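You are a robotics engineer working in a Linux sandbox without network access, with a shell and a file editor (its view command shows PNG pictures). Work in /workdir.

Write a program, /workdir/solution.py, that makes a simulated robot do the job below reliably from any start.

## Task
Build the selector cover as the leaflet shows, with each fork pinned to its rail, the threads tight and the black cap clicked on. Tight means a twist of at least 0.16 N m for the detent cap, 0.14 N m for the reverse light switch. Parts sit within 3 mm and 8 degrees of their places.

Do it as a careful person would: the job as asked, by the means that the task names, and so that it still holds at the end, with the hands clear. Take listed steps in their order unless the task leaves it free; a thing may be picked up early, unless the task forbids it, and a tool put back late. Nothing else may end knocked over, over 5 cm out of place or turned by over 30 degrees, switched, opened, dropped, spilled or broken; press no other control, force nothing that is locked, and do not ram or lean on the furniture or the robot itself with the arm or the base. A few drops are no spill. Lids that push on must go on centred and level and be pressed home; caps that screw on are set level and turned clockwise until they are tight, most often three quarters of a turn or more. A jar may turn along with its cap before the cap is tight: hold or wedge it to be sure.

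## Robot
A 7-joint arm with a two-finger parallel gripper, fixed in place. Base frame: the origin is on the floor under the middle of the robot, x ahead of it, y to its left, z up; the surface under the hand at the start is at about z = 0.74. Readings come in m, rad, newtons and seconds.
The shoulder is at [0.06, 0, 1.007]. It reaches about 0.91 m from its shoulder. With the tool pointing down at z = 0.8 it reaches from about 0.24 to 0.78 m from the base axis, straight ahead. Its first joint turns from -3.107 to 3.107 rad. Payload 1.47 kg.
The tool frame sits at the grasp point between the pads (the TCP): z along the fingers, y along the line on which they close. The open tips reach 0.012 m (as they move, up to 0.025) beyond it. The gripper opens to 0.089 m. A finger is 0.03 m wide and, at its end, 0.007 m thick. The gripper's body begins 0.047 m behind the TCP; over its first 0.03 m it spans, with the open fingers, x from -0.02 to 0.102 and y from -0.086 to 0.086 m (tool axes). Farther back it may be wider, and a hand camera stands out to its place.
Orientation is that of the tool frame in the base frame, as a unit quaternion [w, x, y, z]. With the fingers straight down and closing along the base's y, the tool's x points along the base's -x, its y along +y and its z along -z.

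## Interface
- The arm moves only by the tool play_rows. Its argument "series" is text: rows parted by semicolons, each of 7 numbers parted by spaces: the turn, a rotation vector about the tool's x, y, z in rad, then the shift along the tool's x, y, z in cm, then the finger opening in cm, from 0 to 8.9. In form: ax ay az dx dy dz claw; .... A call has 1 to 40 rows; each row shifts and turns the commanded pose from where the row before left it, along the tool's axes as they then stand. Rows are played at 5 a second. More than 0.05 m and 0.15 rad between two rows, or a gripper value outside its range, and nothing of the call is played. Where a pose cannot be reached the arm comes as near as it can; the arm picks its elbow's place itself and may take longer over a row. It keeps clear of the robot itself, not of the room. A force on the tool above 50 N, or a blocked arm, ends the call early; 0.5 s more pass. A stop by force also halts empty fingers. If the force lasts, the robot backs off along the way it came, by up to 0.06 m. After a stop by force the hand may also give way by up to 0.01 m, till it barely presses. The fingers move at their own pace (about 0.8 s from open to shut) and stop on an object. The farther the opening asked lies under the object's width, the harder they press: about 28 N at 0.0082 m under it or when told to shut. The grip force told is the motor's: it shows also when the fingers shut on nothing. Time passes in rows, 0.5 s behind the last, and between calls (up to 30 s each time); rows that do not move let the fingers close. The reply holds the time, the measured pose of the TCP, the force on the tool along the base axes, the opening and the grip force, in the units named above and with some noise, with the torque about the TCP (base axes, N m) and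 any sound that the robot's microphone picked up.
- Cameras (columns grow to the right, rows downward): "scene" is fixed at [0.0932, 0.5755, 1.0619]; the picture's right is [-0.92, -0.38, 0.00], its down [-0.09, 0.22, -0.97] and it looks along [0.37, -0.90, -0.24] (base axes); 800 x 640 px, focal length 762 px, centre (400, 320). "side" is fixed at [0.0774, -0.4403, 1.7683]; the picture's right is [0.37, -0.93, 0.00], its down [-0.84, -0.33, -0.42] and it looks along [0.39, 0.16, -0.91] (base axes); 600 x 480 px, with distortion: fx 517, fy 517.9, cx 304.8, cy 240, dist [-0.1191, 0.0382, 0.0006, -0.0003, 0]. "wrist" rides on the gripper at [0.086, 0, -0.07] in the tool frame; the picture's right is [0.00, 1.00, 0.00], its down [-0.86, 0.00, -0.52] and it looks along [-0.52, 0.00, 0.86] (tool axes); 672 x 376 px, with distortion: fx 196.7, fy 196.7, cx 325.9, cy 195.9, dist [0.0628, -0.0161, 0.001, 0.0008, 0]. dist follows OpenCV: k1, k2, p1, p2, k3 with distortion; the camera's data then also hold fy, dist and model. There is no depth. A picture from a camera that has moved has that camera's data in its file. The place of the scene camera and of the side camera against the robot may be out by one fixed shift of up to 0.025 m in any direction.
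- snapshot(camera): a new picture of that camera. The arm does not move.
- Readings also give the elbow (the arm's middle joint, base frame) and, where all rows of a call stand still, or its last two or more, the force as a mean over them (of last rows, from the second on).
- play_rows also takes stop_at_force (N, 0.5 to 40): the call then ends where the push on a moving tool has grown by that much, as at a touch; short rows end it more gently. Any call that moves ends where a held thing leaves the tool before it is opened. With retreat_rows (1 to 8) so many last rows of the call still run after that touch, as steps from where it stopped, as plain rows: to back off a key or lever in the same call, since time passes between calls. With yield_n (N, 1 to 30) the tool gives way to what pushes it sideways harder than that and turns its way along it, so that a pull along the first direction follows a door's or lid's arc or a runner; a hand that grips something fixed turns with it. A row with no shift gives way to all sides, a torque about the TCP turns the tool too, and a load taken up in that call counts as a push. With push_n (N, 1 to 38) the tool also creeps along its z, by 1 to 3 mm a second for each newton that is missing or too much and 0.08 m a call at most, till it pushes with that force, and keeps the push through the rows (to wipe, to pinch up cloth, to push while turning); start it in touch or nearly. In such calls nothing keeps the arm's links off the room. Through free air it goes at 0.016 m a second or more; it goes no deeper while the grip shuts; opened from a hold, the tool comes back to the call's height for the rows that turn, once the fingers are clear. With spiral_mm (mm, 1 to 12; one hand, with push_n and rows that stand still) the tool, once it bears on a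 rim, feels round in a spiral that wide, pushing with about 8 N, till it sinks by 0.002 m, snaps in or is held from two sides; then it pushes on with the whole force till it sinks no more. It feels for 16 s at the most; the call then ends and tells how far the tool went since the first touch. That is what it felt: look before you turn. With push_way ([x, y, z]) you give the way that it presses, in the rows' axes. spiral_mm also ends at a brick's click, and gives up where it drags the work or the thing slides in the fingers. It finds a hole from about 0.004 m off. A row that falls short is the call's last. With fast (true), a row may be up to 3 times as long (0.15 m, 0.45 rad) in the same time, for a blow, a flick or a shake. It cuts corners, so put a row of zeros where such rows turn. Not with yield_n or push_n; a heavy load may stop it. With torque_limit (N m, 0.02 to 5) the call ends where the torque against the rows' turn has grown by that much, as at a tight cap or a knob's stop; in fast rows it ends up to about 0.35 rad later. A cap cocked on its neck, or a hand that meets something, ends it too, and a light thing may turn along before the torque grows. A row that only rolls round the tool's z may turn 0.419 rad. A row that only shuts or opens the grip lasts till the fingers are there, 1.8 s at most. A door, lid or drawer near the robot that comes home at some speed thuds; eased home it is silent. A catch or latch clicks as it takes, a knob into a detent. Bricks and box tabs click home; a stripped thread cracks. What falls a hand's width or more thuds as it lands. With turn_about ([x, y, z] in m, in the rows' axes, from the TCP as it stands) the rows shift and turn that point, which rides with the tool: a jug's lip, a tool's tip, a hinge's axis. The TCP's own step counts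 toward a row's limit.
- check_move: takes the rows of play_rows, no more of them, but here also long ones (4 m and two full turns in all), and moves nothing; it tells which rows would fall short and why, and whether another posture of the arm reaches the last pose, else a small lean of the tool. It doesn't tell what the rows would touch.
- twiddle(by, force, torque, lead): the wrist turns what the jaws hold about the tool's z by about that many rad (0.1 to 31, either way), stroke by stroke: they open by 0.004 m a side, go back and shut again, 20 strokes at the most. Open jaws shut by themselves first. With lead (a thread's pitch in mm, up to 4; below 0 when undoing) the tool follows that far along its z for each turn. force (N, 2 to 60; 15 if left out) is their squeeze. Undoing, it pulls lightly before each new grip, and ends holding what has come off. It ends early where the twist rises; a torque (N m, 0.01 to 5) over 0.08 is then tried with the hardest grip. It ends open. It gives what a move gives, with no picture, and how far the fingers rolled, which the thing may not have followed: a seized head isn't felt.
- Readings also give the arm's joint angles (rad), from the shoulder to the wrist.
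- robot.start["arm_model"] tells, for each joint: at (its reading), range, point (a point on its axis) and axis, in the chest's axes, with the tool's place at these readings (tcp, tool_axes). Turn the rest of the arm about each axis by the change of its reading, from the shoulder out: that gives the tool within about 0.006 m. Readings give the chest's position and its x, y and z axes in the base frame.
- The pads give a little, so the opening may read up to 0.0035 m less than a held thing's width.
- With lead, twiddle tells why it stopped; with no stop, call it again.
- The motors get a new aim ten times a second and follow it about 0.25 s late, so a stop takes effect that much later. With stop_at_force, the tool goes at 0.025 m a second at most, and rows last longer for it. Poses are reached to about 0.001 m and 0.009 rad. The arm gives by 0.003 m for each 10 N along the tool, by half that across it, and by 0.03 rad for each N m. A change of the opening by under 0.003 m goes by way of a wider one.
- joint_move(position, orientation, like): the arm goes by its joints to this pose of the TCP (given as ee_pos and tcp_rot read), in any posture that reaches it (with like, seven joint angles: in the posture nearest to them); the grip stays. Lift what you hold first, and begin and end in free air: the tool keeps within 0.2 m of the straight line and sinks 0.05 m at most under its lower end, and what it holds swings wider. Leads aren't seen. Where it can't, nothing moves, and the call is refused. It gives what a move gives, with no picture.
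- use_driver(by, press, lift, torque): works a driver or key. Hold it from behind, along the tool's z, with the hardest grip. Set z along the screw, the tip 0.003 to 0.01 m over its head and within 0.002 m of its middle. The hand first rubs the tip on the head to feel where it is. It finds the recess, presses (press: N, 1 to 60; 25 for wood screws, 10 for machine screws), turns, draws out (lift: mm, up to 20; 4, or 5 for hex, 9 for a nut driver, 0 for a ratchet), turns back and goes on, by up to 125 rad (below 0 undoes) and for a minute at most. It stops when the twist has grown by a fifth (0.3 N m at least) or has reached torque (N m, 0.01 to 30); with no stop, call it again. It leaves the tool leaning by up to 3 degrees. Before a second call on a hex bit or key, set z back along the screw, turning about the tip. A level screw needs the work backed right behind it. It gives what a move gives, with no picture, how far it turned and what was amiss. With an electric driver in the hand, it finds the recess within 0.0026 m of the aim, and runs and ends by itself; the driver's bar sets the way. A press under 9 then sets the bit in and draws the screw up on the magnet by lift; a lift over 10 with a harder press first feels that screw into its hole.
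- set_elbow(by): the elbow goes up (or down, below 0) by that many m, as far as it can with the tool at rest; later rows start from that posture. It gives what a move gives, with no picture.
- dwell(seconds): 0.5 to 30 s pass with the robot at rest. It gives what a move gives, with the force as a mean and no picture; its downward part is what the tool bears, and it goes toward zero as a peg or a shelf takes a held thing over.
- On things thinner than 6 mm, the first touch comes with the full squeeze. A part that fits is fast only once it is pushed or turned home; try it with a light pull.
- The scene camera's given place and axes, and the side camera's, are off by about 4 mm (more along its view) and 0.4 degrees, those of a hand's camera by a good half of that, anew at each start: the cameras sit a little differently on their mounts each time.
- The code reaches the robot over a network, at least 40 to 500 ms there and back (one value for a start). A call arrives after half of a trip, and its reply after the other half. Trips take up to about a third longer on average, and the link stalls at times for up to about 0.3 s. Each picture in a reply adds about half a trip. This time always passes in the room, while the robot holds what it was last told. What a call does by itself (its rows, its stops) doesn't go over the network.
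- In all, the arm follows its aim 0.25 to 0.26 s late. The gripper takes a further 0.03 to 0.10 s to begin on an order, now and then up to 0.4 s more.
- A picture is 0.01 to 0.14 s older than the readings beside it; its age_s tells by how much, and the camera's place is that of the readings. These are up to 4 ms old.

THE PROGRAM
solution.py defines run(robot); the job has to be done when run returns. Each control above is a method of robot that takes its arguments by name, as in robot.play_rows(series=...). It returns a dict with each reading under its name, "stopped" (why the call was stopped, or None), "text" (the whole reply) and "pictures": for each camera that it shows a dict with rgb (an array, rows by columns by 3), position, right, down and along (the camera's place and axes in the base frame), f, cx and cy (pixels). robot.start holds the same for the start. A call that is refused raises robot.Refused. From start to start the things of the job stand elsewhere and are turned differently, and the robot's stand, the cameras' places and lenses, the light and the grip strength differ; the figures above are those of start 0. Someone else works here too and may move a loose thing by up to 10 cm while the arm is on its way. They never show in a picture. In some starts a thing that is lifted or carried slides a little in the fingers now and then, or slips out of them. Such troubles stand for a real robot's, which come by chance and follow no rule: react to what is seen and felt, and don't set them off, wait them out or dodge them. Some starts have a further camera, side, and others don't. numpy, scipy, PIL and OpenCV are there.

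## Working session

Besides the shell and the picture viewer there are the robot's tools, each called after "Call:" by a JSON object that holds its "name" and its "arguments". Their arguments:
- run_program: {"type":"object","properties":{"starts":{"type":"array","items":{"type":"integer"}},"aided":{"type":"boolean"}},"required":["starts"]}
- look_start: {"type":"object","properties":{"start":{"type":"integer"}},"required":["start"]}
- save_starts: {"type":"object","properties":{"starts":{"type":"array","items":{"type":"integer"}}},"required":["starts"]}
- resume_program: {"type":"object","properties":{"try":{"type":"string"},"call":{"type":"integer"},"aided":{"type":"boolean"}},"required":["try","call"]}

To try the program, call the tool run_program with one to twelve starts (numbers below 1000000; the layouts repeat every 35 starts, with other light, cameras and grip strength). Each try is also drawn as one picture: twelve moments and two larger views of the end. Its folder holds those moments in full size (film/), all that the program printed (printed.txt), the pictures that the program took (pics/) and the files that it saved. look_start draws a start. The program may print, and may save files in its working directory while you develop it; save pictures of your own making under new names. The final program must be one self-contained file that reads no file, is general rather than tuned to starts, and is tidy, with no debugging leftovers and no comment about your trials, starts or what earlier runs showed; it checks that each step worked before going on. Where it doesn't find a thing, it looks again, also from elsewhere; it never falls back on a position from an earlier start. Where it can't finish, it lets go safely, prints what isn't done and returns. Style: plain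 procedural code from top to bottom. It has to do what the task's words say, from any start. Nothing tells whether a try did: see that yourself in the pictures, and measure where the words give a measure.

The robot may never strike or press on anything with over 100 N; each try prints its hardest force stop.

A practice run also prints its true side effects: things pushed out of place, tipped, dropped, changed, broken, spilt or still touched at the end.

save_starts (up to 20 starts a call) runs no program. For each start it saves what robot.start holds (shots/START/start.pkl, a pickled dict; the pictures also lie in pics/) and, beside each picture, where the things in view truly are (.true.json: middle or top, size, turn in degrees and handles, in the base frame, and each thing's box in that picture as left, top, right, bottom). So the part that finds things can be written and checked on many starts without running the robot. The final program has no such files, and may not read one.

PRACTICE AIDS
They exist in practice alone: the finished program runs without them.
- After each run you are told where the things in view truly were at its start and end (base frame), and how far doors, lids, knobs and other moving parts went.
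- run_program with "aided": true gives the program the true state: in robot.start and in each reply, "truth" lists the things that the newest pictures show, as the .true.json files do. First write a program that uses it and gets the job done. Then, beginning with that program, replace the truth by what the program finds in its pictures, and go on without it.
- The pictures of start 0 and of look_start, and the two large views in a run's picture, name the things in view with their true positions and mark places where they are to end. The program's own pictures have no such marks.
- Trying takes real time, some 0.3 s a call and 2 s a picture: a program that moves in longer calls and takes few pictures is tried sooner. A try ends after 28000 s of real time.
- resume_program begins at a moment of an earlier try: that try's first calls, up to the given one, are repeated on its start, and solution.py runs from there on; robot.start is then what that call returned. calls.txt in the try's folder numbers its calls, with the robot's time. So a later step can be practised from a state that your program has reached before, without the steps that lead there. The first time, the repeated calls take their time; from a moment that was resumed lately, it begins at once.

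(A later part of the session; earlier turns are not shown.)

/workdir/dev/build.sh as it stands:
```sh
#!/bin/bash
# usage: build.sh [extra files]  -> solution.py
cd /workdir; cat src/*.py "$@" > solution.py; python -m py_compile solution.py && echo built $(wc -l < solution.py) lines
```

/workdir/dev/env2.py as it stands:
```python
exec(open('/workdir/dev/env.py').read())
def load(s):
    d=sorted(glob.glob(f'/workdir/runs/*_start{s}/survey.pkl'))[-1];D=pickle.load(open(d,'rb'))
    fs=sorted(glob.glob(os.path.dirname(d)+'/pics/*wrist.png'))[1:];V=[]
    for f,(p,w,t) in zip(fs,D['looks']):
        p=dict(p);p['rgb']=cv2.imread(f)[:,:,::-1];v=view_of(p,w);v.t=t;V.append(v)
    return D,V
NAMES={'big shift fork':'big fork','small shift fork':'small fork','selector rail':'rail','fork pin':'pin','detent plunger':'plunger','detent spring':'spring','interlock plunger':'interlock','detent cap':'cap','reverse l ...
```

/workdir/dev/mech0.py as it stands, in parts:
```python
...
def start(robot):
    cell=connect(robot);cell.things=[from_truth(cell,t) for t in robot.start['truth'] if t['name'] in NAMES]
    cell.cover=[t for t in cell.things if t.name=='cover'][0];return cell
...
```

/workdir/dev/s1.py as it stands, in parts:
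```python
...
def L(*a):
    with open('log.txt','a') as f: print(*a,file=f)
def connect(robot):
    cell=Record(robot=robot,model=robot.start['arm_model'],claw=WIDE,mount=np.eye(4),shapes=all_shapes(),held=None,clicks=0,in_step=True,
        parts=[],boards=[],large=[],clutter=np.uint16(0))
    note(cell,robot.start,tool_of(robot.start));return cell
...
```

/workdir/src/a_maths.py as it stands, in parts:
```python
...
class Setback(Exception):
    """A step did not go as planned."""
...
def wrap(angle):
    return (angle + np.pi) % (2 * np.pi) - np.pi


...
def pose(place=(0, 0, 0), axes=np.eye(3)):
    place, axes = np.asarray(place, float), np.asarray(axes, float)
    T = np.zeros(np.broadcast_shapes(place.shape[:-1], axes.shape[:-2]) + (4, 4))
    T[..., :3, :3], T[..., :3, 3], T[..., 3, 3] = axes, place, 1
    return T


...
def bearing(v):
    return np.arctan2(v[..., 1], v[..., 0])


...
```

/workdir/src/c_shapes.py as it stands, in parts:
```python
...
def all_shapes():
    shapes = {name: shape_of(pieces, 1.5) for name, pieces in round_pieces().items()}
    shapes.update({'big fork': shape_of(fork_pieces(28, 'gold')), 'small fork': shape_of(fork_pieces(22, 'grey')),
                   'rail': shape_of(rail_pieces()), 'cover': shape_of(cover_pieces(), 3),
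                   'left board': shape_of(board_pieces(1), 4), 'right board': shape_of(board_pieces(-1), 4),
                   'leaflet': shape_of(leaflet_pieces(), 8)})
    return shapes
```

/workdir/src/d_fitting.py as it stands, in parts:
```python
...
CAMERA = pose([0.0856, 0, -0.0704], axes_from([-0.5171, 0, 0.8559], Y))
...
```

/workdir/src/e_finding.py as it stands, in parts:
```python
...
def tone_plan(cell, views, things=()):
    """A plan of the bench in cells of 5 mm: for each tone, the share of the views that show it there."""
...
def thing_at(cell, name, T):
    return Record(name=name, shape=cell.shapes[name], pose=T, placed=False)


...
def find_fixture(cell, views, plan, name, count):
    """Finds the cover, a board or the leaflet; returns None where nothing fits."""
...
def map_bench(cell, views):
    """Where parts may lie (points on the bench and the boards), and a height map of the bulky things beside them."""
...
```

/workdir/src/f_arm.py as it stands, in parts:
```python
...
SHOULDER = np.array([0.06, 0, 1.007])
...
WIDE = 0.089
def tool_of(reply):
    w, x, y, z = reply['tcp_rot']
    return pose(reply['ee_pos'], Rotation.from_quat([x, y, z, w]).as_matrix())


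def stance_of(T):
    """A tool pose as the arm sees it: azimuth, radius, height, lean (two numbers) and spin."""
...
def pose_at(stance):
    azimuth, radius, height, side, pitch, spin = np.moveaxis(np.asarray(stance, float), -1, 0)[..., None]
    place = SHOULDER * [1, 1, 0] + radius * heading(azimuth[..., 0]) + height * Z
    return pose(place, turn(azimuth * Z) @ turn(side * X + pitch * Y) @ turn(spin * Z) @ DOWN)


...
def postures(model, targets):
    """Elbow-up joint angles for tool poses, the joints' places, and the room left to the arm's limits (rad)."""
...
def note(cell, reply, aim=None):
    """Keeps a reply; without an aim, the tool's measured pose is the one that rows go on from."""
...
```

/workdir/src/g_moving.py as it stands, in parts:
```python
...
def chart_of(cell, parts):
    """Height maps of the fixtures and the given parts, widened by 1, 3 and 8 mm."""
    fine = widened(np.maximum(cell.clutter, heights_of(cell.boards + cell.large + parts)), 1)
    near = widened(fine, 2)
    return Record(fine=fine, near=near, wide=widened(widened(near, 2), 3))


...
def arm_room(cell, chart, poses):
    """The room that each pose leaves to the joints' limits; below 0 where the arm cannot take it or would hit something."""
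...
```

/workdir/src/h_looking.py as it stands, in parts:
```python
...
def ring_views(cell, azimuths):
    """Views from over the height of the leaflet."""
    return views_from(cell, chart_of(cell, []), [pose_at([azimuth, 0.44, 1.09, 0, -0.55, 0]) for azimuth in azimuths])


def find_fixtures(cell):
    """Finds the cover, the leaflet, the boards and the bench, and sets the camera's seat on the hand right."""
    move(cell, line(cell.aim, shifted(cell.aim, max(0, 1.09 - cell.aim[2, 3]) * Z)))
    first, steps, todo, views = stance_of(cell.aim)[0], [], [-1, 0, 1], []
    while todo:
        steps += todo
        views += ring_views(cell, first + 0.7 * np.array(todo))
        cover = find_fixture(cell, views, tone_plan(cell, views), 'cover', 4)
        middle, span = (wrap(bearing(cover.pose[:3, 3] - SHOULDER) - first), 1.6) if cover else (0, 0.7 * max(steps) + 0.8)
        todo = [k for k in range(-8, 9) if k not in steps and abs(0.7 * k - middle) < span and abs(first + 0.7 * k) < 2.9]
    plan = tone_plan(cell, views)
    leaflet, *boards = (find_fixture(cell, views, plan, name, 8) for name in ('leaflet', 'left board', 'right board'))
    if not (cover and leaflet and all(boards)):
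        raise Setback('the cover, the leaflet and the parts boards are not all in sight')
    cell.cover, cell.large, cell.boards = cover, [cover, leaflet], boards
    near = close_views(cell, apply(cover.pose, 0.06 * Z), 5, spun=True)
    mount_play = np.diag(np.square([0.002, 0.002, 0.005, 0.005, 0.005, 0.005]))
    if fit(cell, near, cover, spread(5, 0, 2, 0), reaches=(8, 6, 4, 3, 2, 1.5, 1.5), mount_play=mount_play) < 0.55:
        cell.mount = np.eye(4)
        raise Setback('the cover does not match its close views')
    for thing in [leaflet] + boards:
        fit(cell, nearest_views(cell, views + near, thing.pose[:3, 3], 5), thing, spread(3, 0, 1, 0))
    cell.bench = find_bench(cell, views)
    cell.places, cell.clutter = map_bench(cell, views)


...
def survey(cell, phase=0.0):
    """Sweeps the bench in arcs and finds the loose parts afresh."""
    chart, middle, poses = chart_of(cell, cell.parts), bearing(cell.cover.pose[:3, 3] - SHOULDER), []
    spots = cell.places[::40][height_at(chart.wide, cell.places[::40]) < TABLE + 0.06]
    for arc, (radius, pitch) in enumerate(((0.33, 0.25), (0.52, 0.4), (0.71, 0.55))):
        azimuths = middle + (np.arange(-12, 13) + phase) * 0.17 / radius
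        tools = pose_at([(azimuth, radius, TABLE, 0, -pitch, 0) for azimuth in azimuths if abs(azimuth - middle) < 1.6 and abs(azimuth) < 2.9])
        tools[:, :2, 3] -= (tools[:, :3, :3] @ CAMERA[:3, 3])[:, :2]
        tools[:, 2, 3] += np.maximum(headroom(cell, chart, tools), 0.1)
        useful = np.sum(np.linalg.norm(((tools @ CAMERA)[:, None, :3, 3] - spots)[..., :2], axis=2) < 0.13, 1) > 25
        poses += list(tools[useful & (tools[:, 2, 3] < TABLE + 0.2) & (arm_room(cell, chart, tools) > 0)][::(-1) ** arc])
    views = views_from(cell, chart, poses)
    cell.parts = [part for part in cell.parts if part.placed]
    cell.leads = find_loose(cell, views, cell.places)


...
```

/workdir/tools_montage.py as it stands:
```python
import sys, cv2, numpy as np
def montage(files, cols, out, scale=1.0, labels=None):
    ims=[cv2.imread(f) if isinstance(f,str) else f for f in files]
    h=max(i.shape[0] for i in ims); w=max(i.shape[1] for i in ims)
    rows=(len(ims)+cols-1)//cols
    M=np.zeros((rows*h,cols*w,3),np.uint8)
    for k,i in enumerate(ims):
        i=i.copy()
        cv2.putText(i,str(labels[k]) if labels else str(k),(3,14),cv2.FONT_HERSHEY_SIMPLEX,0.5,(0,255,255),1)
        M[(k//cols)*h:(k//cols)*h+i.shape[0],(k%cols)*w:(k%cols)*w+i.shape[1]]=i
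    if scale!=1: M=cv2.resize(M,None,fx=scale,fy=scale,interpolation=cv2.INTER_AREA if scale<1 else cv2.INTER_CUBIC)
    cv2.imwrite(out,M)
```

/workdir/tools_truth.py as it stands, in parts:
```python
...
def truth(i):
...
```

View /workdir/tmp/a.png

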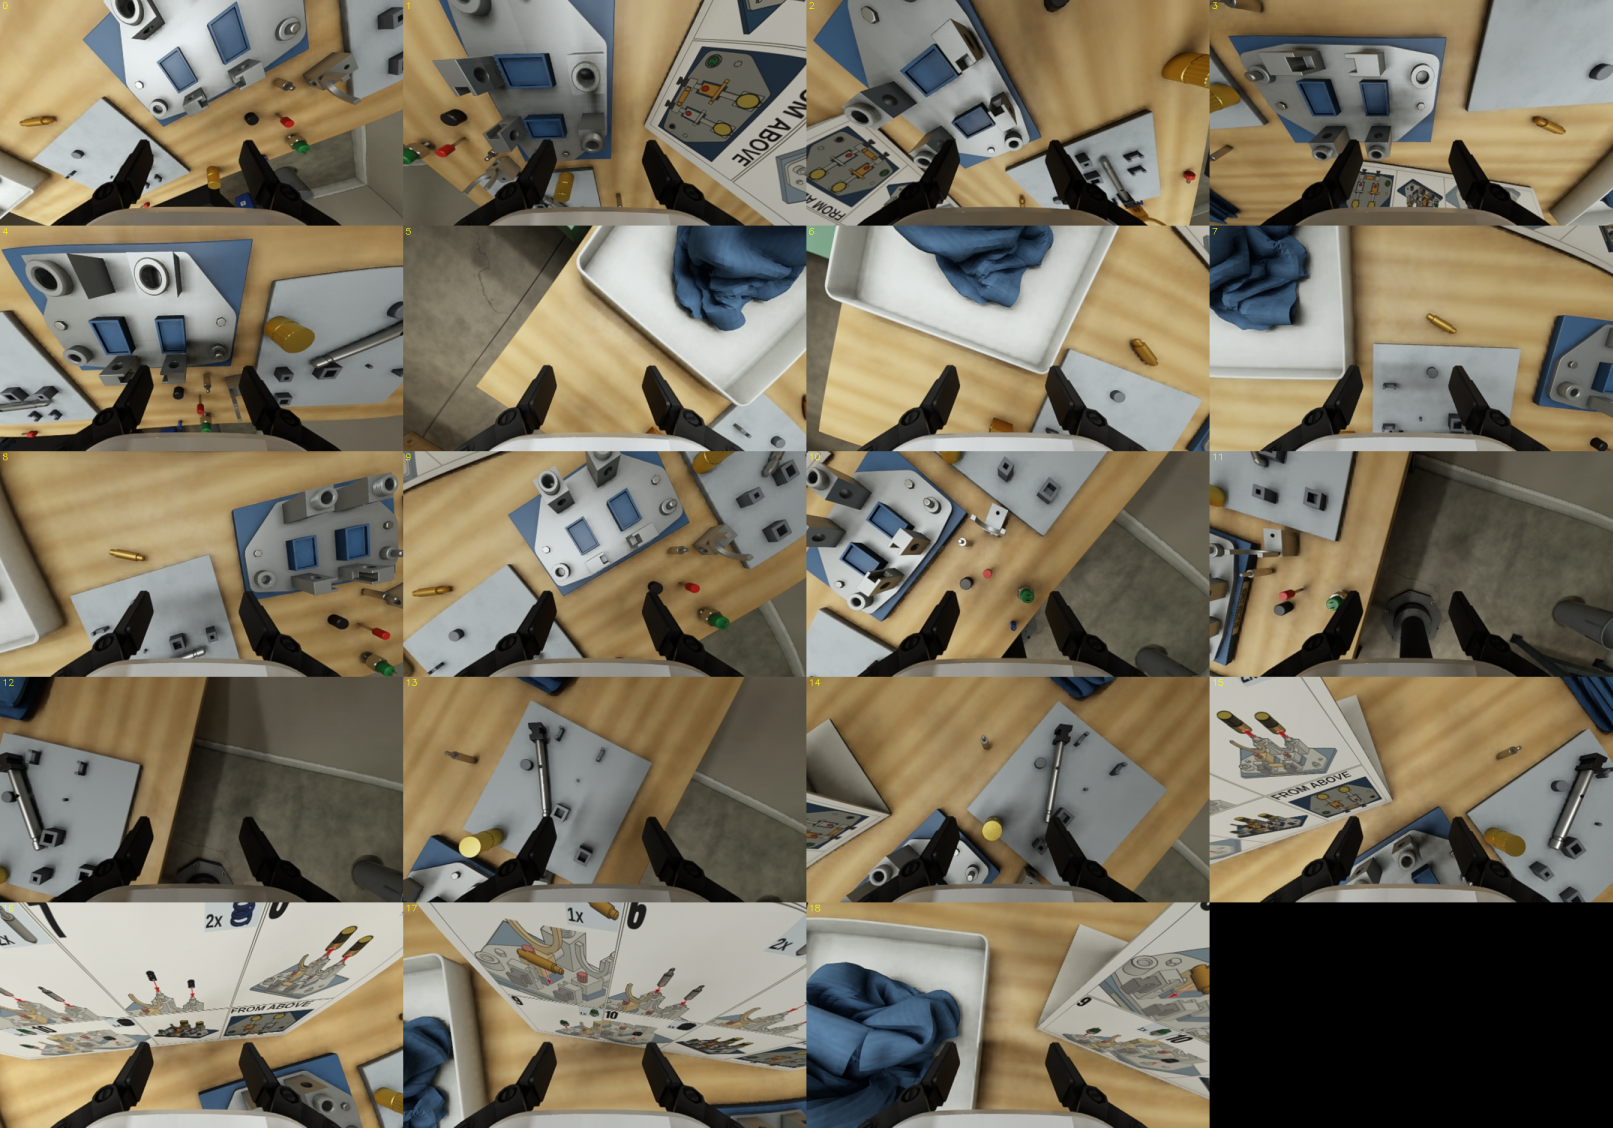

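```bash
cd /workdir; cat >> dev/env2.py <<'E'
SHAPES=all_shapes()
def mock(s,views=True):
    D,V=load(s);st=pickle.load(open(f'/workdir/shots/{s%35}/start.pkl','rb'))
    cell=Record(model=st['arm_model'],claw=WIDE,mount=D['mount'],shapes=SHAPES,held=None,clicks=0,in_step=True,parts=[],bench=D['bench'],phantoms=[],leads=[])
    note(cell,st,tool_of(st));F={n:thing_at(cell,n,T) for n,T in D['fix'].items()}
    cell.cover=F['cover'];cell.large=[F['cover'],F['leaflet']];cell.boards=[F['left board'],F['right board']]
    cell.places,cell.clutter=map_bench(cell,V[:D['n']-5])
    return cell,V[D['n']:]
E
python -W error - <<'E'
exec(open('/workdir/dev/env2.py').read())
cell,V=mock(0)
chart=chart_of(cell,[])
for r in (0.2,0.24,0.27,0.3,0.35):
  for pitch in (0,0.25,0.5):
    T=pose_at([[-0.6,r,0.84,0,-pitch,0]]);q,pl,room=postures(cell.model,T);print(r,pitch,room,arm_room(cell,chart,T),q[0].round(2))
print(postures(cell.model,pose_at([[2.11,0.44,1.09,0,-0.55,0]]))[0])
E
grep -n "out of reach" -r runs/016_start33/*.txt | head; python - <<'E'
import pickle;st=pickle.load(open('/workdir/shots/33/start.pkl','rb'));print(st['text'])
E
```

```text
0.2 0 [-0.0541] [-0.0541] [-0.6  -0.9   0.    3.11 -0.    0.93 -0.  ]
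0.2 0.25 [-0.2805] [-0.2805] [-0.6  -1.45  0.    3.34 -0.    1.   -0.  ]
0.2 0.5 [-1.] [-1.] [-0.6  -2.33  0.    3.54  0.    1.48  0.  ]
0.24 0 [0.0637] [0.0637] [-0.6  -0.64  0.    3.   -0.    0.79 -0.  ]
0.24 0.25 [-0.1555] [-0.1555] [-0.6  -0.95  0.    3.21 -0.    0.62 -0.  ]
0.24 0.5 [-0.4261] [-0.4261] [-0.6  -1.63  0.    3.49 -0.    0.78 -0.  ]
0.27 0 [0.1557] [0.1557] [-0.6  -0.49  0.    2.9  -0.    0.73 -0.  ]
0.27 0.25 [-0.061] [-0.061] [-0.6  -0.71  0.    3.12 -0.    0.48 -0.  ]
0.27 0.5 [-0.2738] [-0.2738] [-0.6  -0.89  0.    3.33 -0.    0.2  -0.  ]
0.3 0 [0.2505] [0.2505] [-0.6  -0.36  0.    2.81 -0.    0.7  -0.  ]
0.3 0.25 [0.0344] [0.0344] [-0.6  -0.53  0.    3.02 -0.    0.4  -0.  ]
0.3 0.5 [-0.1637] [-0.1637] [-0.6  -0.61  0.    3.22 -0.    0.02 -0.  ]
0.35 0 [0.4143] [0.4143] [-0.6  -0.18  0.    2.64 -0.    0.68 -0.  ]
0.35 0.25 [0.1963] [0.1963] [-0.6  -0.31  0.    2.86 -0.    0.34 -0.  ]
0.35 0.5 [0.0068] [0.0068] [-0.6  -0.33  0.    3.05 -0.   -0.08 -0.  ]
[[ 2.11   -0.5346  0.      2.3997 -0.0001  0.7265 -0.0001]]
runs/016_start33/log.txt:1:STOP out of reach 15.4 [ 2.11  0.44  1.09 -0.   -0.55  0.  ]
t: 0.0
ee_pos: [0.0901, 0.3624, 1.0]
tcp_rot: [0.0, 0.0, 1.0, 0.0]
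force: [0.0, 0.2, 0.3]
wrist_torque: [-0.01, 0.02, 0.01]
grip_width: 0.0885
gripper_force: 0.1
joint angles: [1.47, -0.379, 0.016, 2.321, 0.007, 1.199, -1.66]
elbow: [0.0549, -0.0605, 1.3022]
chest position: [-0.0, -0.0001, 1.0071]
chest axes: [[1.0, 0.0, 0.0], [0.0, 1.0, 0.0], [0.0, 0.0, 1.0]]Exception ignored in: <_io.FileIO name='/workdir/dev/env2.py' mode='rb' closefd=True>
Traceback (most recent call last):
  File "<stdin>", line 1, in <module>
ResourceWarning: unclosed file <_io.TextIOWrapper name='/workdir/dev/env2.py' mode='r' encoding='UTF-8'>
Exception ignored in: <_io.FileIO name='/workdir/dev/env.py' mode='rb' closefd=True>
Traceback (most recent call last):
  File "<string>", line 1, in <module>
ResourceWarning: unclosed file <_io.TextIOWrapper name='/workdir/dev/env.py' mode='r' encoding='UTF-8'>
Exception ignored in: <_io.FileIO name='/workdir/src/a_maths.py' mode='rb' closefd=True>
Traceback (most recent call last):
  File "<string>", line 3, in <module>
ResourceWarning: unclosed file <_io.TextIOWrapper name='/workdir/src/a_maths.py' mode='r' encoding='UTF-8'>
Exception ignored in: <_io.FileIO name='/workdir/src/b_solids.py' mode='rb' closefd=True>
Traceback (most recent call last):
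  File "<string>", line 3, in <module>
ResourceWarning: unclosed file <_io.TextIOWrapper name='/workdir/src/b_solids.py' mode='r' encoding='UTF-8'>
Exception ignored in: <_io.FileIO name='/workdir/src/c_shapes.py' mode='rb' closefd=True>
Traceback (most recent call last):
  File "<string>", line 3, in <module>
ResourceWarning: unclosed file <_io.TextIOWrapper name='/workdir/src/c_shapes.py' mode='r' encoding='UTF-8'>
Exception ignored in: <_io.FileIO name='/workdir/src/d_fitting.py' mode='rb' closefd=True>
Traceback (most recent call last):
  File "<string>", line 3, in <module>
ResourceWarning: unclosed file <_io.TextIOWrapper name='/workdir/src/d_fitting.py' mode='r' encoding='UTF-8'>
Exception ignored in: <_io.FileIO name='/workdir/src/e_finding.py' mode='rb' closefd=True>
Traceback (most recent call last):
  File "<string>", line 3, in <module>
ResourceWarning: unclosed file <_io.TextIOWrapper name='/workdir/src/e_finding.py' mode='r' encoding='UTF-8'>
Exception ignored in: <_io.FileIO name='/workdir/src/f_arm.py' mode='rb' closefd=True>
Traceback (most recent call last):
  File "<string>", line 3, in <module>
ResourceWarning: unclosed file <_io.TextIOWrapper name='/workdir/src/f_arm.py' mode='r' encoding='UTF-8'>
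Exception ignored in: <_io.FileIO name='/workdir/src/g_moving.py' mode='rb' closefd=True>
Traceback (most recent call last):
  File "<string>", line 3, in <module>
ResourceWarning: unclosed file <_io.TextIOWrapper name='/workdir/src/g_moving.py' mode='r' encoding='UTF-8'>
Exception ignored in: <_io.FileIO name='/workdir/src/h_looking.py' mode='rb' closefd=True>
Traceback (most recent call last):
  File "<string>", line 3, in <module>
ResourceWarning: unclosed file <_io.TextIOWrapper name='/workdir/src/h_looking.py' mode='r' encoding='UTF-8'>
Exception ignored in: <_io.FileIO name='/workdir/runs/016_start0/survey.pkl' mode='rb' closefd=True>
Traceback (most recent call last):
  File "<string>", line 3, in load
ResourceWarning: unclosed file <_io.BufferedReader name='/workdir/runs/016_start0/survey.pkl'>
Exception ignored in: <_io.FileIO name='/workdir/shots/0/start.pkl' mode='rb' closefd=True>
Traceback (most recent call last):
  File "<string>", line 11, in mock
ResourceWarning: unclosed file <_io.BufferedReader name='/workdir/shots/0/start.pkl'>
```

```bash
cd /workdir; python - <<'E' 2>&1 | tail -40
exec(open('/workdir/dev/env2.py').read())
for s in range(35):
    st=pickle.load(open(f'shots/{s}/start.pkl','rb'));c=[t for t in truth(s) if t['name']=='selector cover'][0]
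    a=bearing(np.array(c['centre'])-SHOULDER);o=[]
    for k,p in st['pictures'].items():
        if k!='wrist': d=np.array(p['position'])-SHOULDER;o.append('%s az %.2f rel %.2f r %.2f z %.2f'%(k,bearing(d),wrap(bearing(d)-a),np.hypot(*d[:2]),p['position'][2]))
    print(s,'%.2f'%a,*o,sep=' | ')
E
python - <<'E'
import cv2,glob,sys;sys.path.insert(0,'/workdir')
from tools_montage import montage
fs=sorted(glob.glob('/workdir/runs/016_start33/pics/*.png'))
montage([cv2.imread(f) for f in fs[:7]],3,'/workdir/tmp/a.png',scale=0.6)
E
```

```text
0 | -0.63 | scene az 1.51 rel 2.14 r 0.58 z 1.06 | side az -1.53 rel -0.91 r 0.44 z 1.77
1 | 0.36 | scene az 2.17 rel 1.81 r 0.73 z 1.26 | side az -2.01 rel -2.37 r 0.11 z 2.14
2 | 0.58 | scene az 2.27 rel 1.69 r 0.60 z 1.21 | side az 0.95 rel 0.37 r 0.40 z 1.79
3 | 0.35 | scene az 1.77 rel 1.41 r 0.88 z 1.16 | side az -0.11 rel -0.46 r 0.41 z 1.89
4 | 0.57 | scene az 2.25 rel 1.68 r 0.61 z 1.08 | side az 0.18 rel -0.39 r 0.42 z 1.79
5 | 0.89 | scene az 2.25 rel 1.36 r 0.73 z 1.20 | side az 0.40 rel -0.49 r 0.47 z 1.79
6 | -0.46 | scene az 1.59 rel 2.05 r 0.54 z 1.22 | side az -0.24 rel 0.21 r 0.49 z 1.83
7 | 0.77 | scene az 2.48 rel 1.70 r 0.69 z 1.12 | side az 0.93 rel 0.16 r 0.72 z 1.79
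8 | 0.53 | scene az 2.50 rel 1.96 r 0.53 z 1.06 | side az -0.44 rel -0.98 r 0.38 z 1.72
9 | 0.48 | scene az 2.08 rel 1.60 r 0.82 z 1.09 | side az -0.18 rel -0.66 r 0.49 z 1.81
10 | 0.95 | scene az 2.33 rel 1.38 r 0.83 z 1.25 | side az 1.05 rel 0.10 r 0.31 z 1.82
11 | -0.53 | scene az 1.27 rel 1.80 r 0.61 z 1.13 | side az -1.29 rel -0.76 r 0.55 z 1.74
12 | 0.44 | scene az 2.55 rel 2.11 r 0.77 z 1.39 | side az 0.62 rel 0.18 r 0.36 z 2.12
13 | 0.56 | scene az 2.21 rel 1.66 r 0.57 z 1.22 | side az -0.07 rel -0.63 r 0.29 z 1.79
14 | 0.87 | scene az 2.21 rel 1.35 r 0.88 z 1.13 | side az 0.94 rel 0.08 r 0.32 z 1.87
15 | 1.18 | scene az 2.19 rel 1.02 r 1.01 z 1.07 | side az 1.74 rel 0.56 r 0.16 z 1.75
16 | 0.61 | scene az 2.11 rel 1.50 r 0.75 z 1.26 | side az 0.31 rel -0.30 r 0.25 z 1.85
17 | 1.02 | scene az -1.13 rel -2.15 r 0.54 z 1.29 | side az 2.51 rel 1.49 r 0.23 z 2.12
18 | 0.50 | scene az 1.67 rel 1.17 r 1.00 z 1.26 | side az 0.73 rel 0.22 r 0.14 z 1.78
19 | 0.48 | scene az 2.47 rel 2.00 r 0.57 z 1.30 | side az -0.37 rel -0.84 r 0.56 z 2.16
20 | 0.84 | scene az 2.34 rel 1.51 r 0.86 z 1.18 | side az 1.70 rel 0.86 r 0.22 z 1.83
21 | 1.07 | scene az 2.57 rel 1.49 r 1.13 z 1.31 | side az 1.70 rel 0.63 r 0.59 z 1.76
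22 | -0.31 | scene az 0.71 rel 1.02 r 1.01 z 1.17 | side az -0.58 rel -0.27 r 0.21 z 1.80
23 | 0.02 | scene az 1.25 rel 1.23 r 0.98 z 1.18 | side az 0.84 rel 0.81 r 0.44 z 1.80
24 | -0.54 | scene az 0.80 rel 1.34 r 0.81 z 1.19 | side az -1.15 rel -0.61 r 0.45 z 1.81
25 | 0.58 | scene az 2.47 rel 1.89 r 0.91 z 1.32 | side az -0.45 rel -1.03 r 0.53 z 2.10
26 | 0.56 | scene az 1.87 rel 1.32 r 0.83 z 1.11 | side az 0.83 rel 0.28 r 0.78 z 1.75
27 | 1.17 | scene az 2.34 rel 1.17 r 0.93 z 1.30 | side az 0.23 rel -0.95 r 0.38 z 1.83
28 | 0.33 | scene az 2.03 rel 1.70 r 0.62 z 1.11 | side az 0.19 rel -0.14 r 0.77 z 1.78
29 | 0.64 | scene az 2.38 rel 1.73 r 0.70 z 1.11 | side az -0.45 rel -1.09 r 0.22 z 2.10
30 | 0.35 | scene az 2.26 rel 1.91 r 0.97 z 1.41 | side az 0.46 rel 0.11 r 0.25 z 1.83
31 | 0.55 | scene az 2.39 rel 1.84 r 0.61 z 1.18 | side az 0.71 rel 0.16 r 0.28 z 1.82
32 | 0.57 | scene az 2.01 rel 1.44 r 0.81 z 1.21 | side az 0.29 rel -0.28 r 0.35 z 1.83
33 | 0.63 | scene az 2.26 rel 1.63 r 1.07 z 1.43 | side az 0.03 rel -0.60 r 0.32 z 1.82
34 | -0.37 | scene az 1.25 rel 1.62 r 0.70 z 1.20 | side az 0.49 rel 0.86 r 0.18 z 1.77
```

View /workdir/runs/016_start33/film.png

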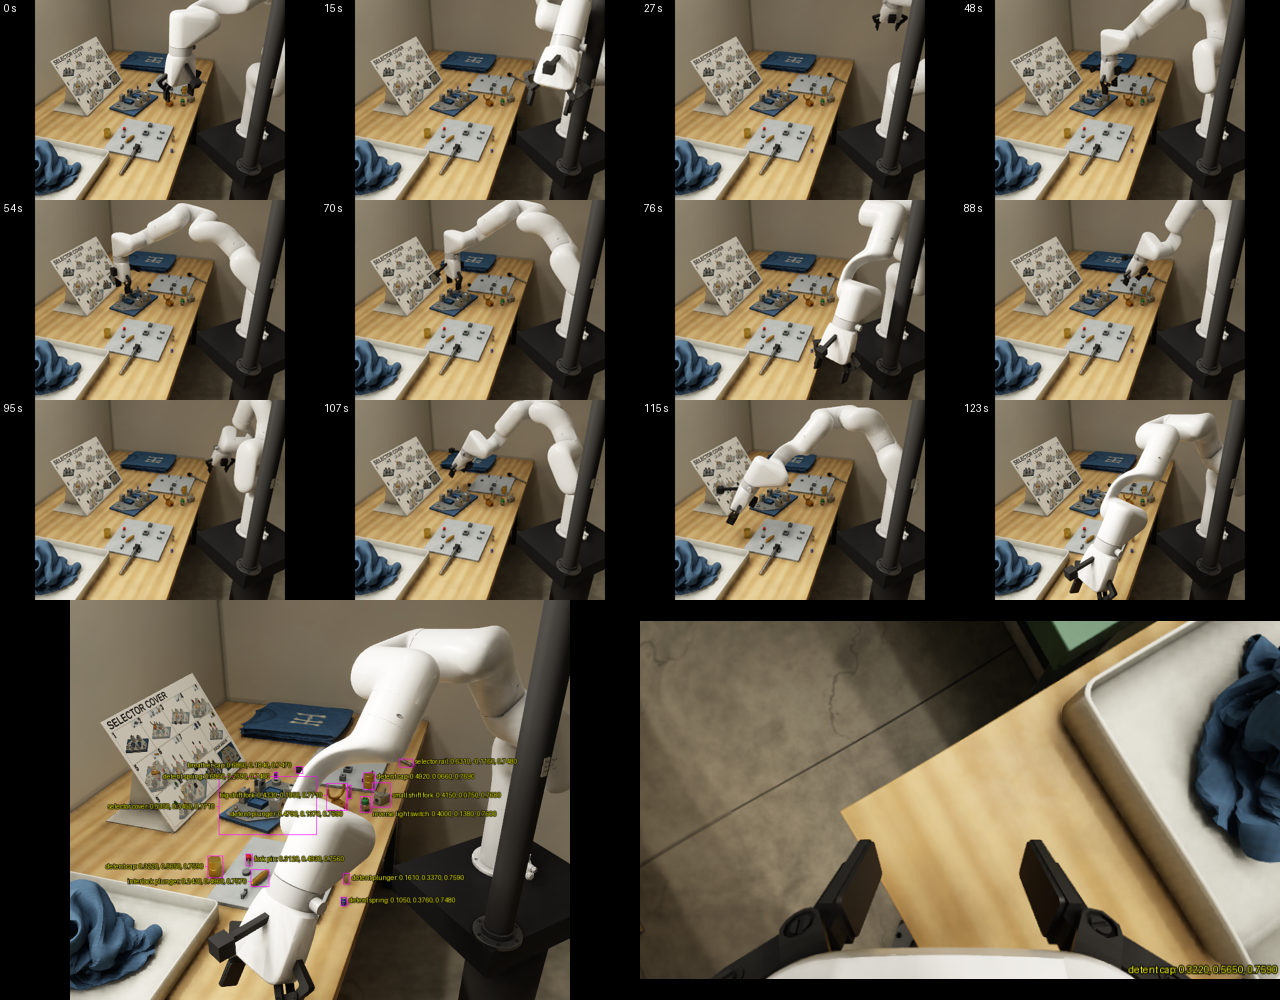

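```bash
cd /workdir; python - <<'E'
p='src/h_looking.py';s=open(p).read()
a=s.index("    first, steps, todo, views =");b=s.index("    plan = tone_plan(cell, views)\n    leaflet")
s=s[:a]+'''    first, views = stance_of(cell.aim)[0], []
    for azimuth in first + np.array([0, -0.6, 0.6, 1.2, -1.2, -1.8, 1.8]):
        views += ring_views(cell, [wrap(azimuth)])
        cover = find_fixture(cell, views, tone_plan(cell, views), 'cover', 4)
        if cover:
            break
    else:
        raise Setback('the cover is not in sight')
    ring = bearing(cover.pose[:3, 3] - SHOULDER) + np.linspace(-1.1, 1.1, 5)
    ring = [a for a in ring if min(abs(a - stance_of(view.tool)[0]) for view in views) > 0.2]
    views += ring_views(cell, ring[::1 if azimuth < np.mean(ring) else -1])
'''+s[b:]
s=s.replace("""    leaflet, *boards = (find_fixture(cell, views, plan, name, 8) for name in ('leaflet', 'left board', 'right board'))
""","""    cover, leaflet, *boards = (find_fixture(cell, views, plan, name, count)
                               for name, count in (('cover', 4), ('leaflet', 4), ('left board', 8), ('right board', 8)))
""")
s=s.replace("((0.33, 0.25), (0.52, 0.4), (0.71, 0.55))","((0.35, 0), (0.46, 0.25), (0.6, 0.45), (0.74, 0.55))")
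s=s.replace("abs(azimuth - middle) < 1.6 and abs(azimuth) < 2.9","abs(azimuth - middle) < 1.45")
s=s.replace("""        useful = np.sum(np.linalg.norm(((tools @ CAMERA)[:, None, :3, 3] - spots)[..., :2], axis=2) < 0.13, 1) > 25
""","""        useful = np.sum(np.linalg.norm((tools[:, None, :3, 3] - spots)[..., :2], axis=2) < 0.12, 1) > 15
""")
open(p,'w').write(s)
p='dev/s1.py';s=open(p).read()
s=s.replace("def connect","import warnings\nwarnings.showwarning=lambda m,*a,**k:L('WARN',m,''.join(traceback.format_stack()[-6:-2]))\ndef connect")
open(p,'w').write(s)
E
bash dev/build.sh dev/s1.py
```

```text
built 1187 lines
```

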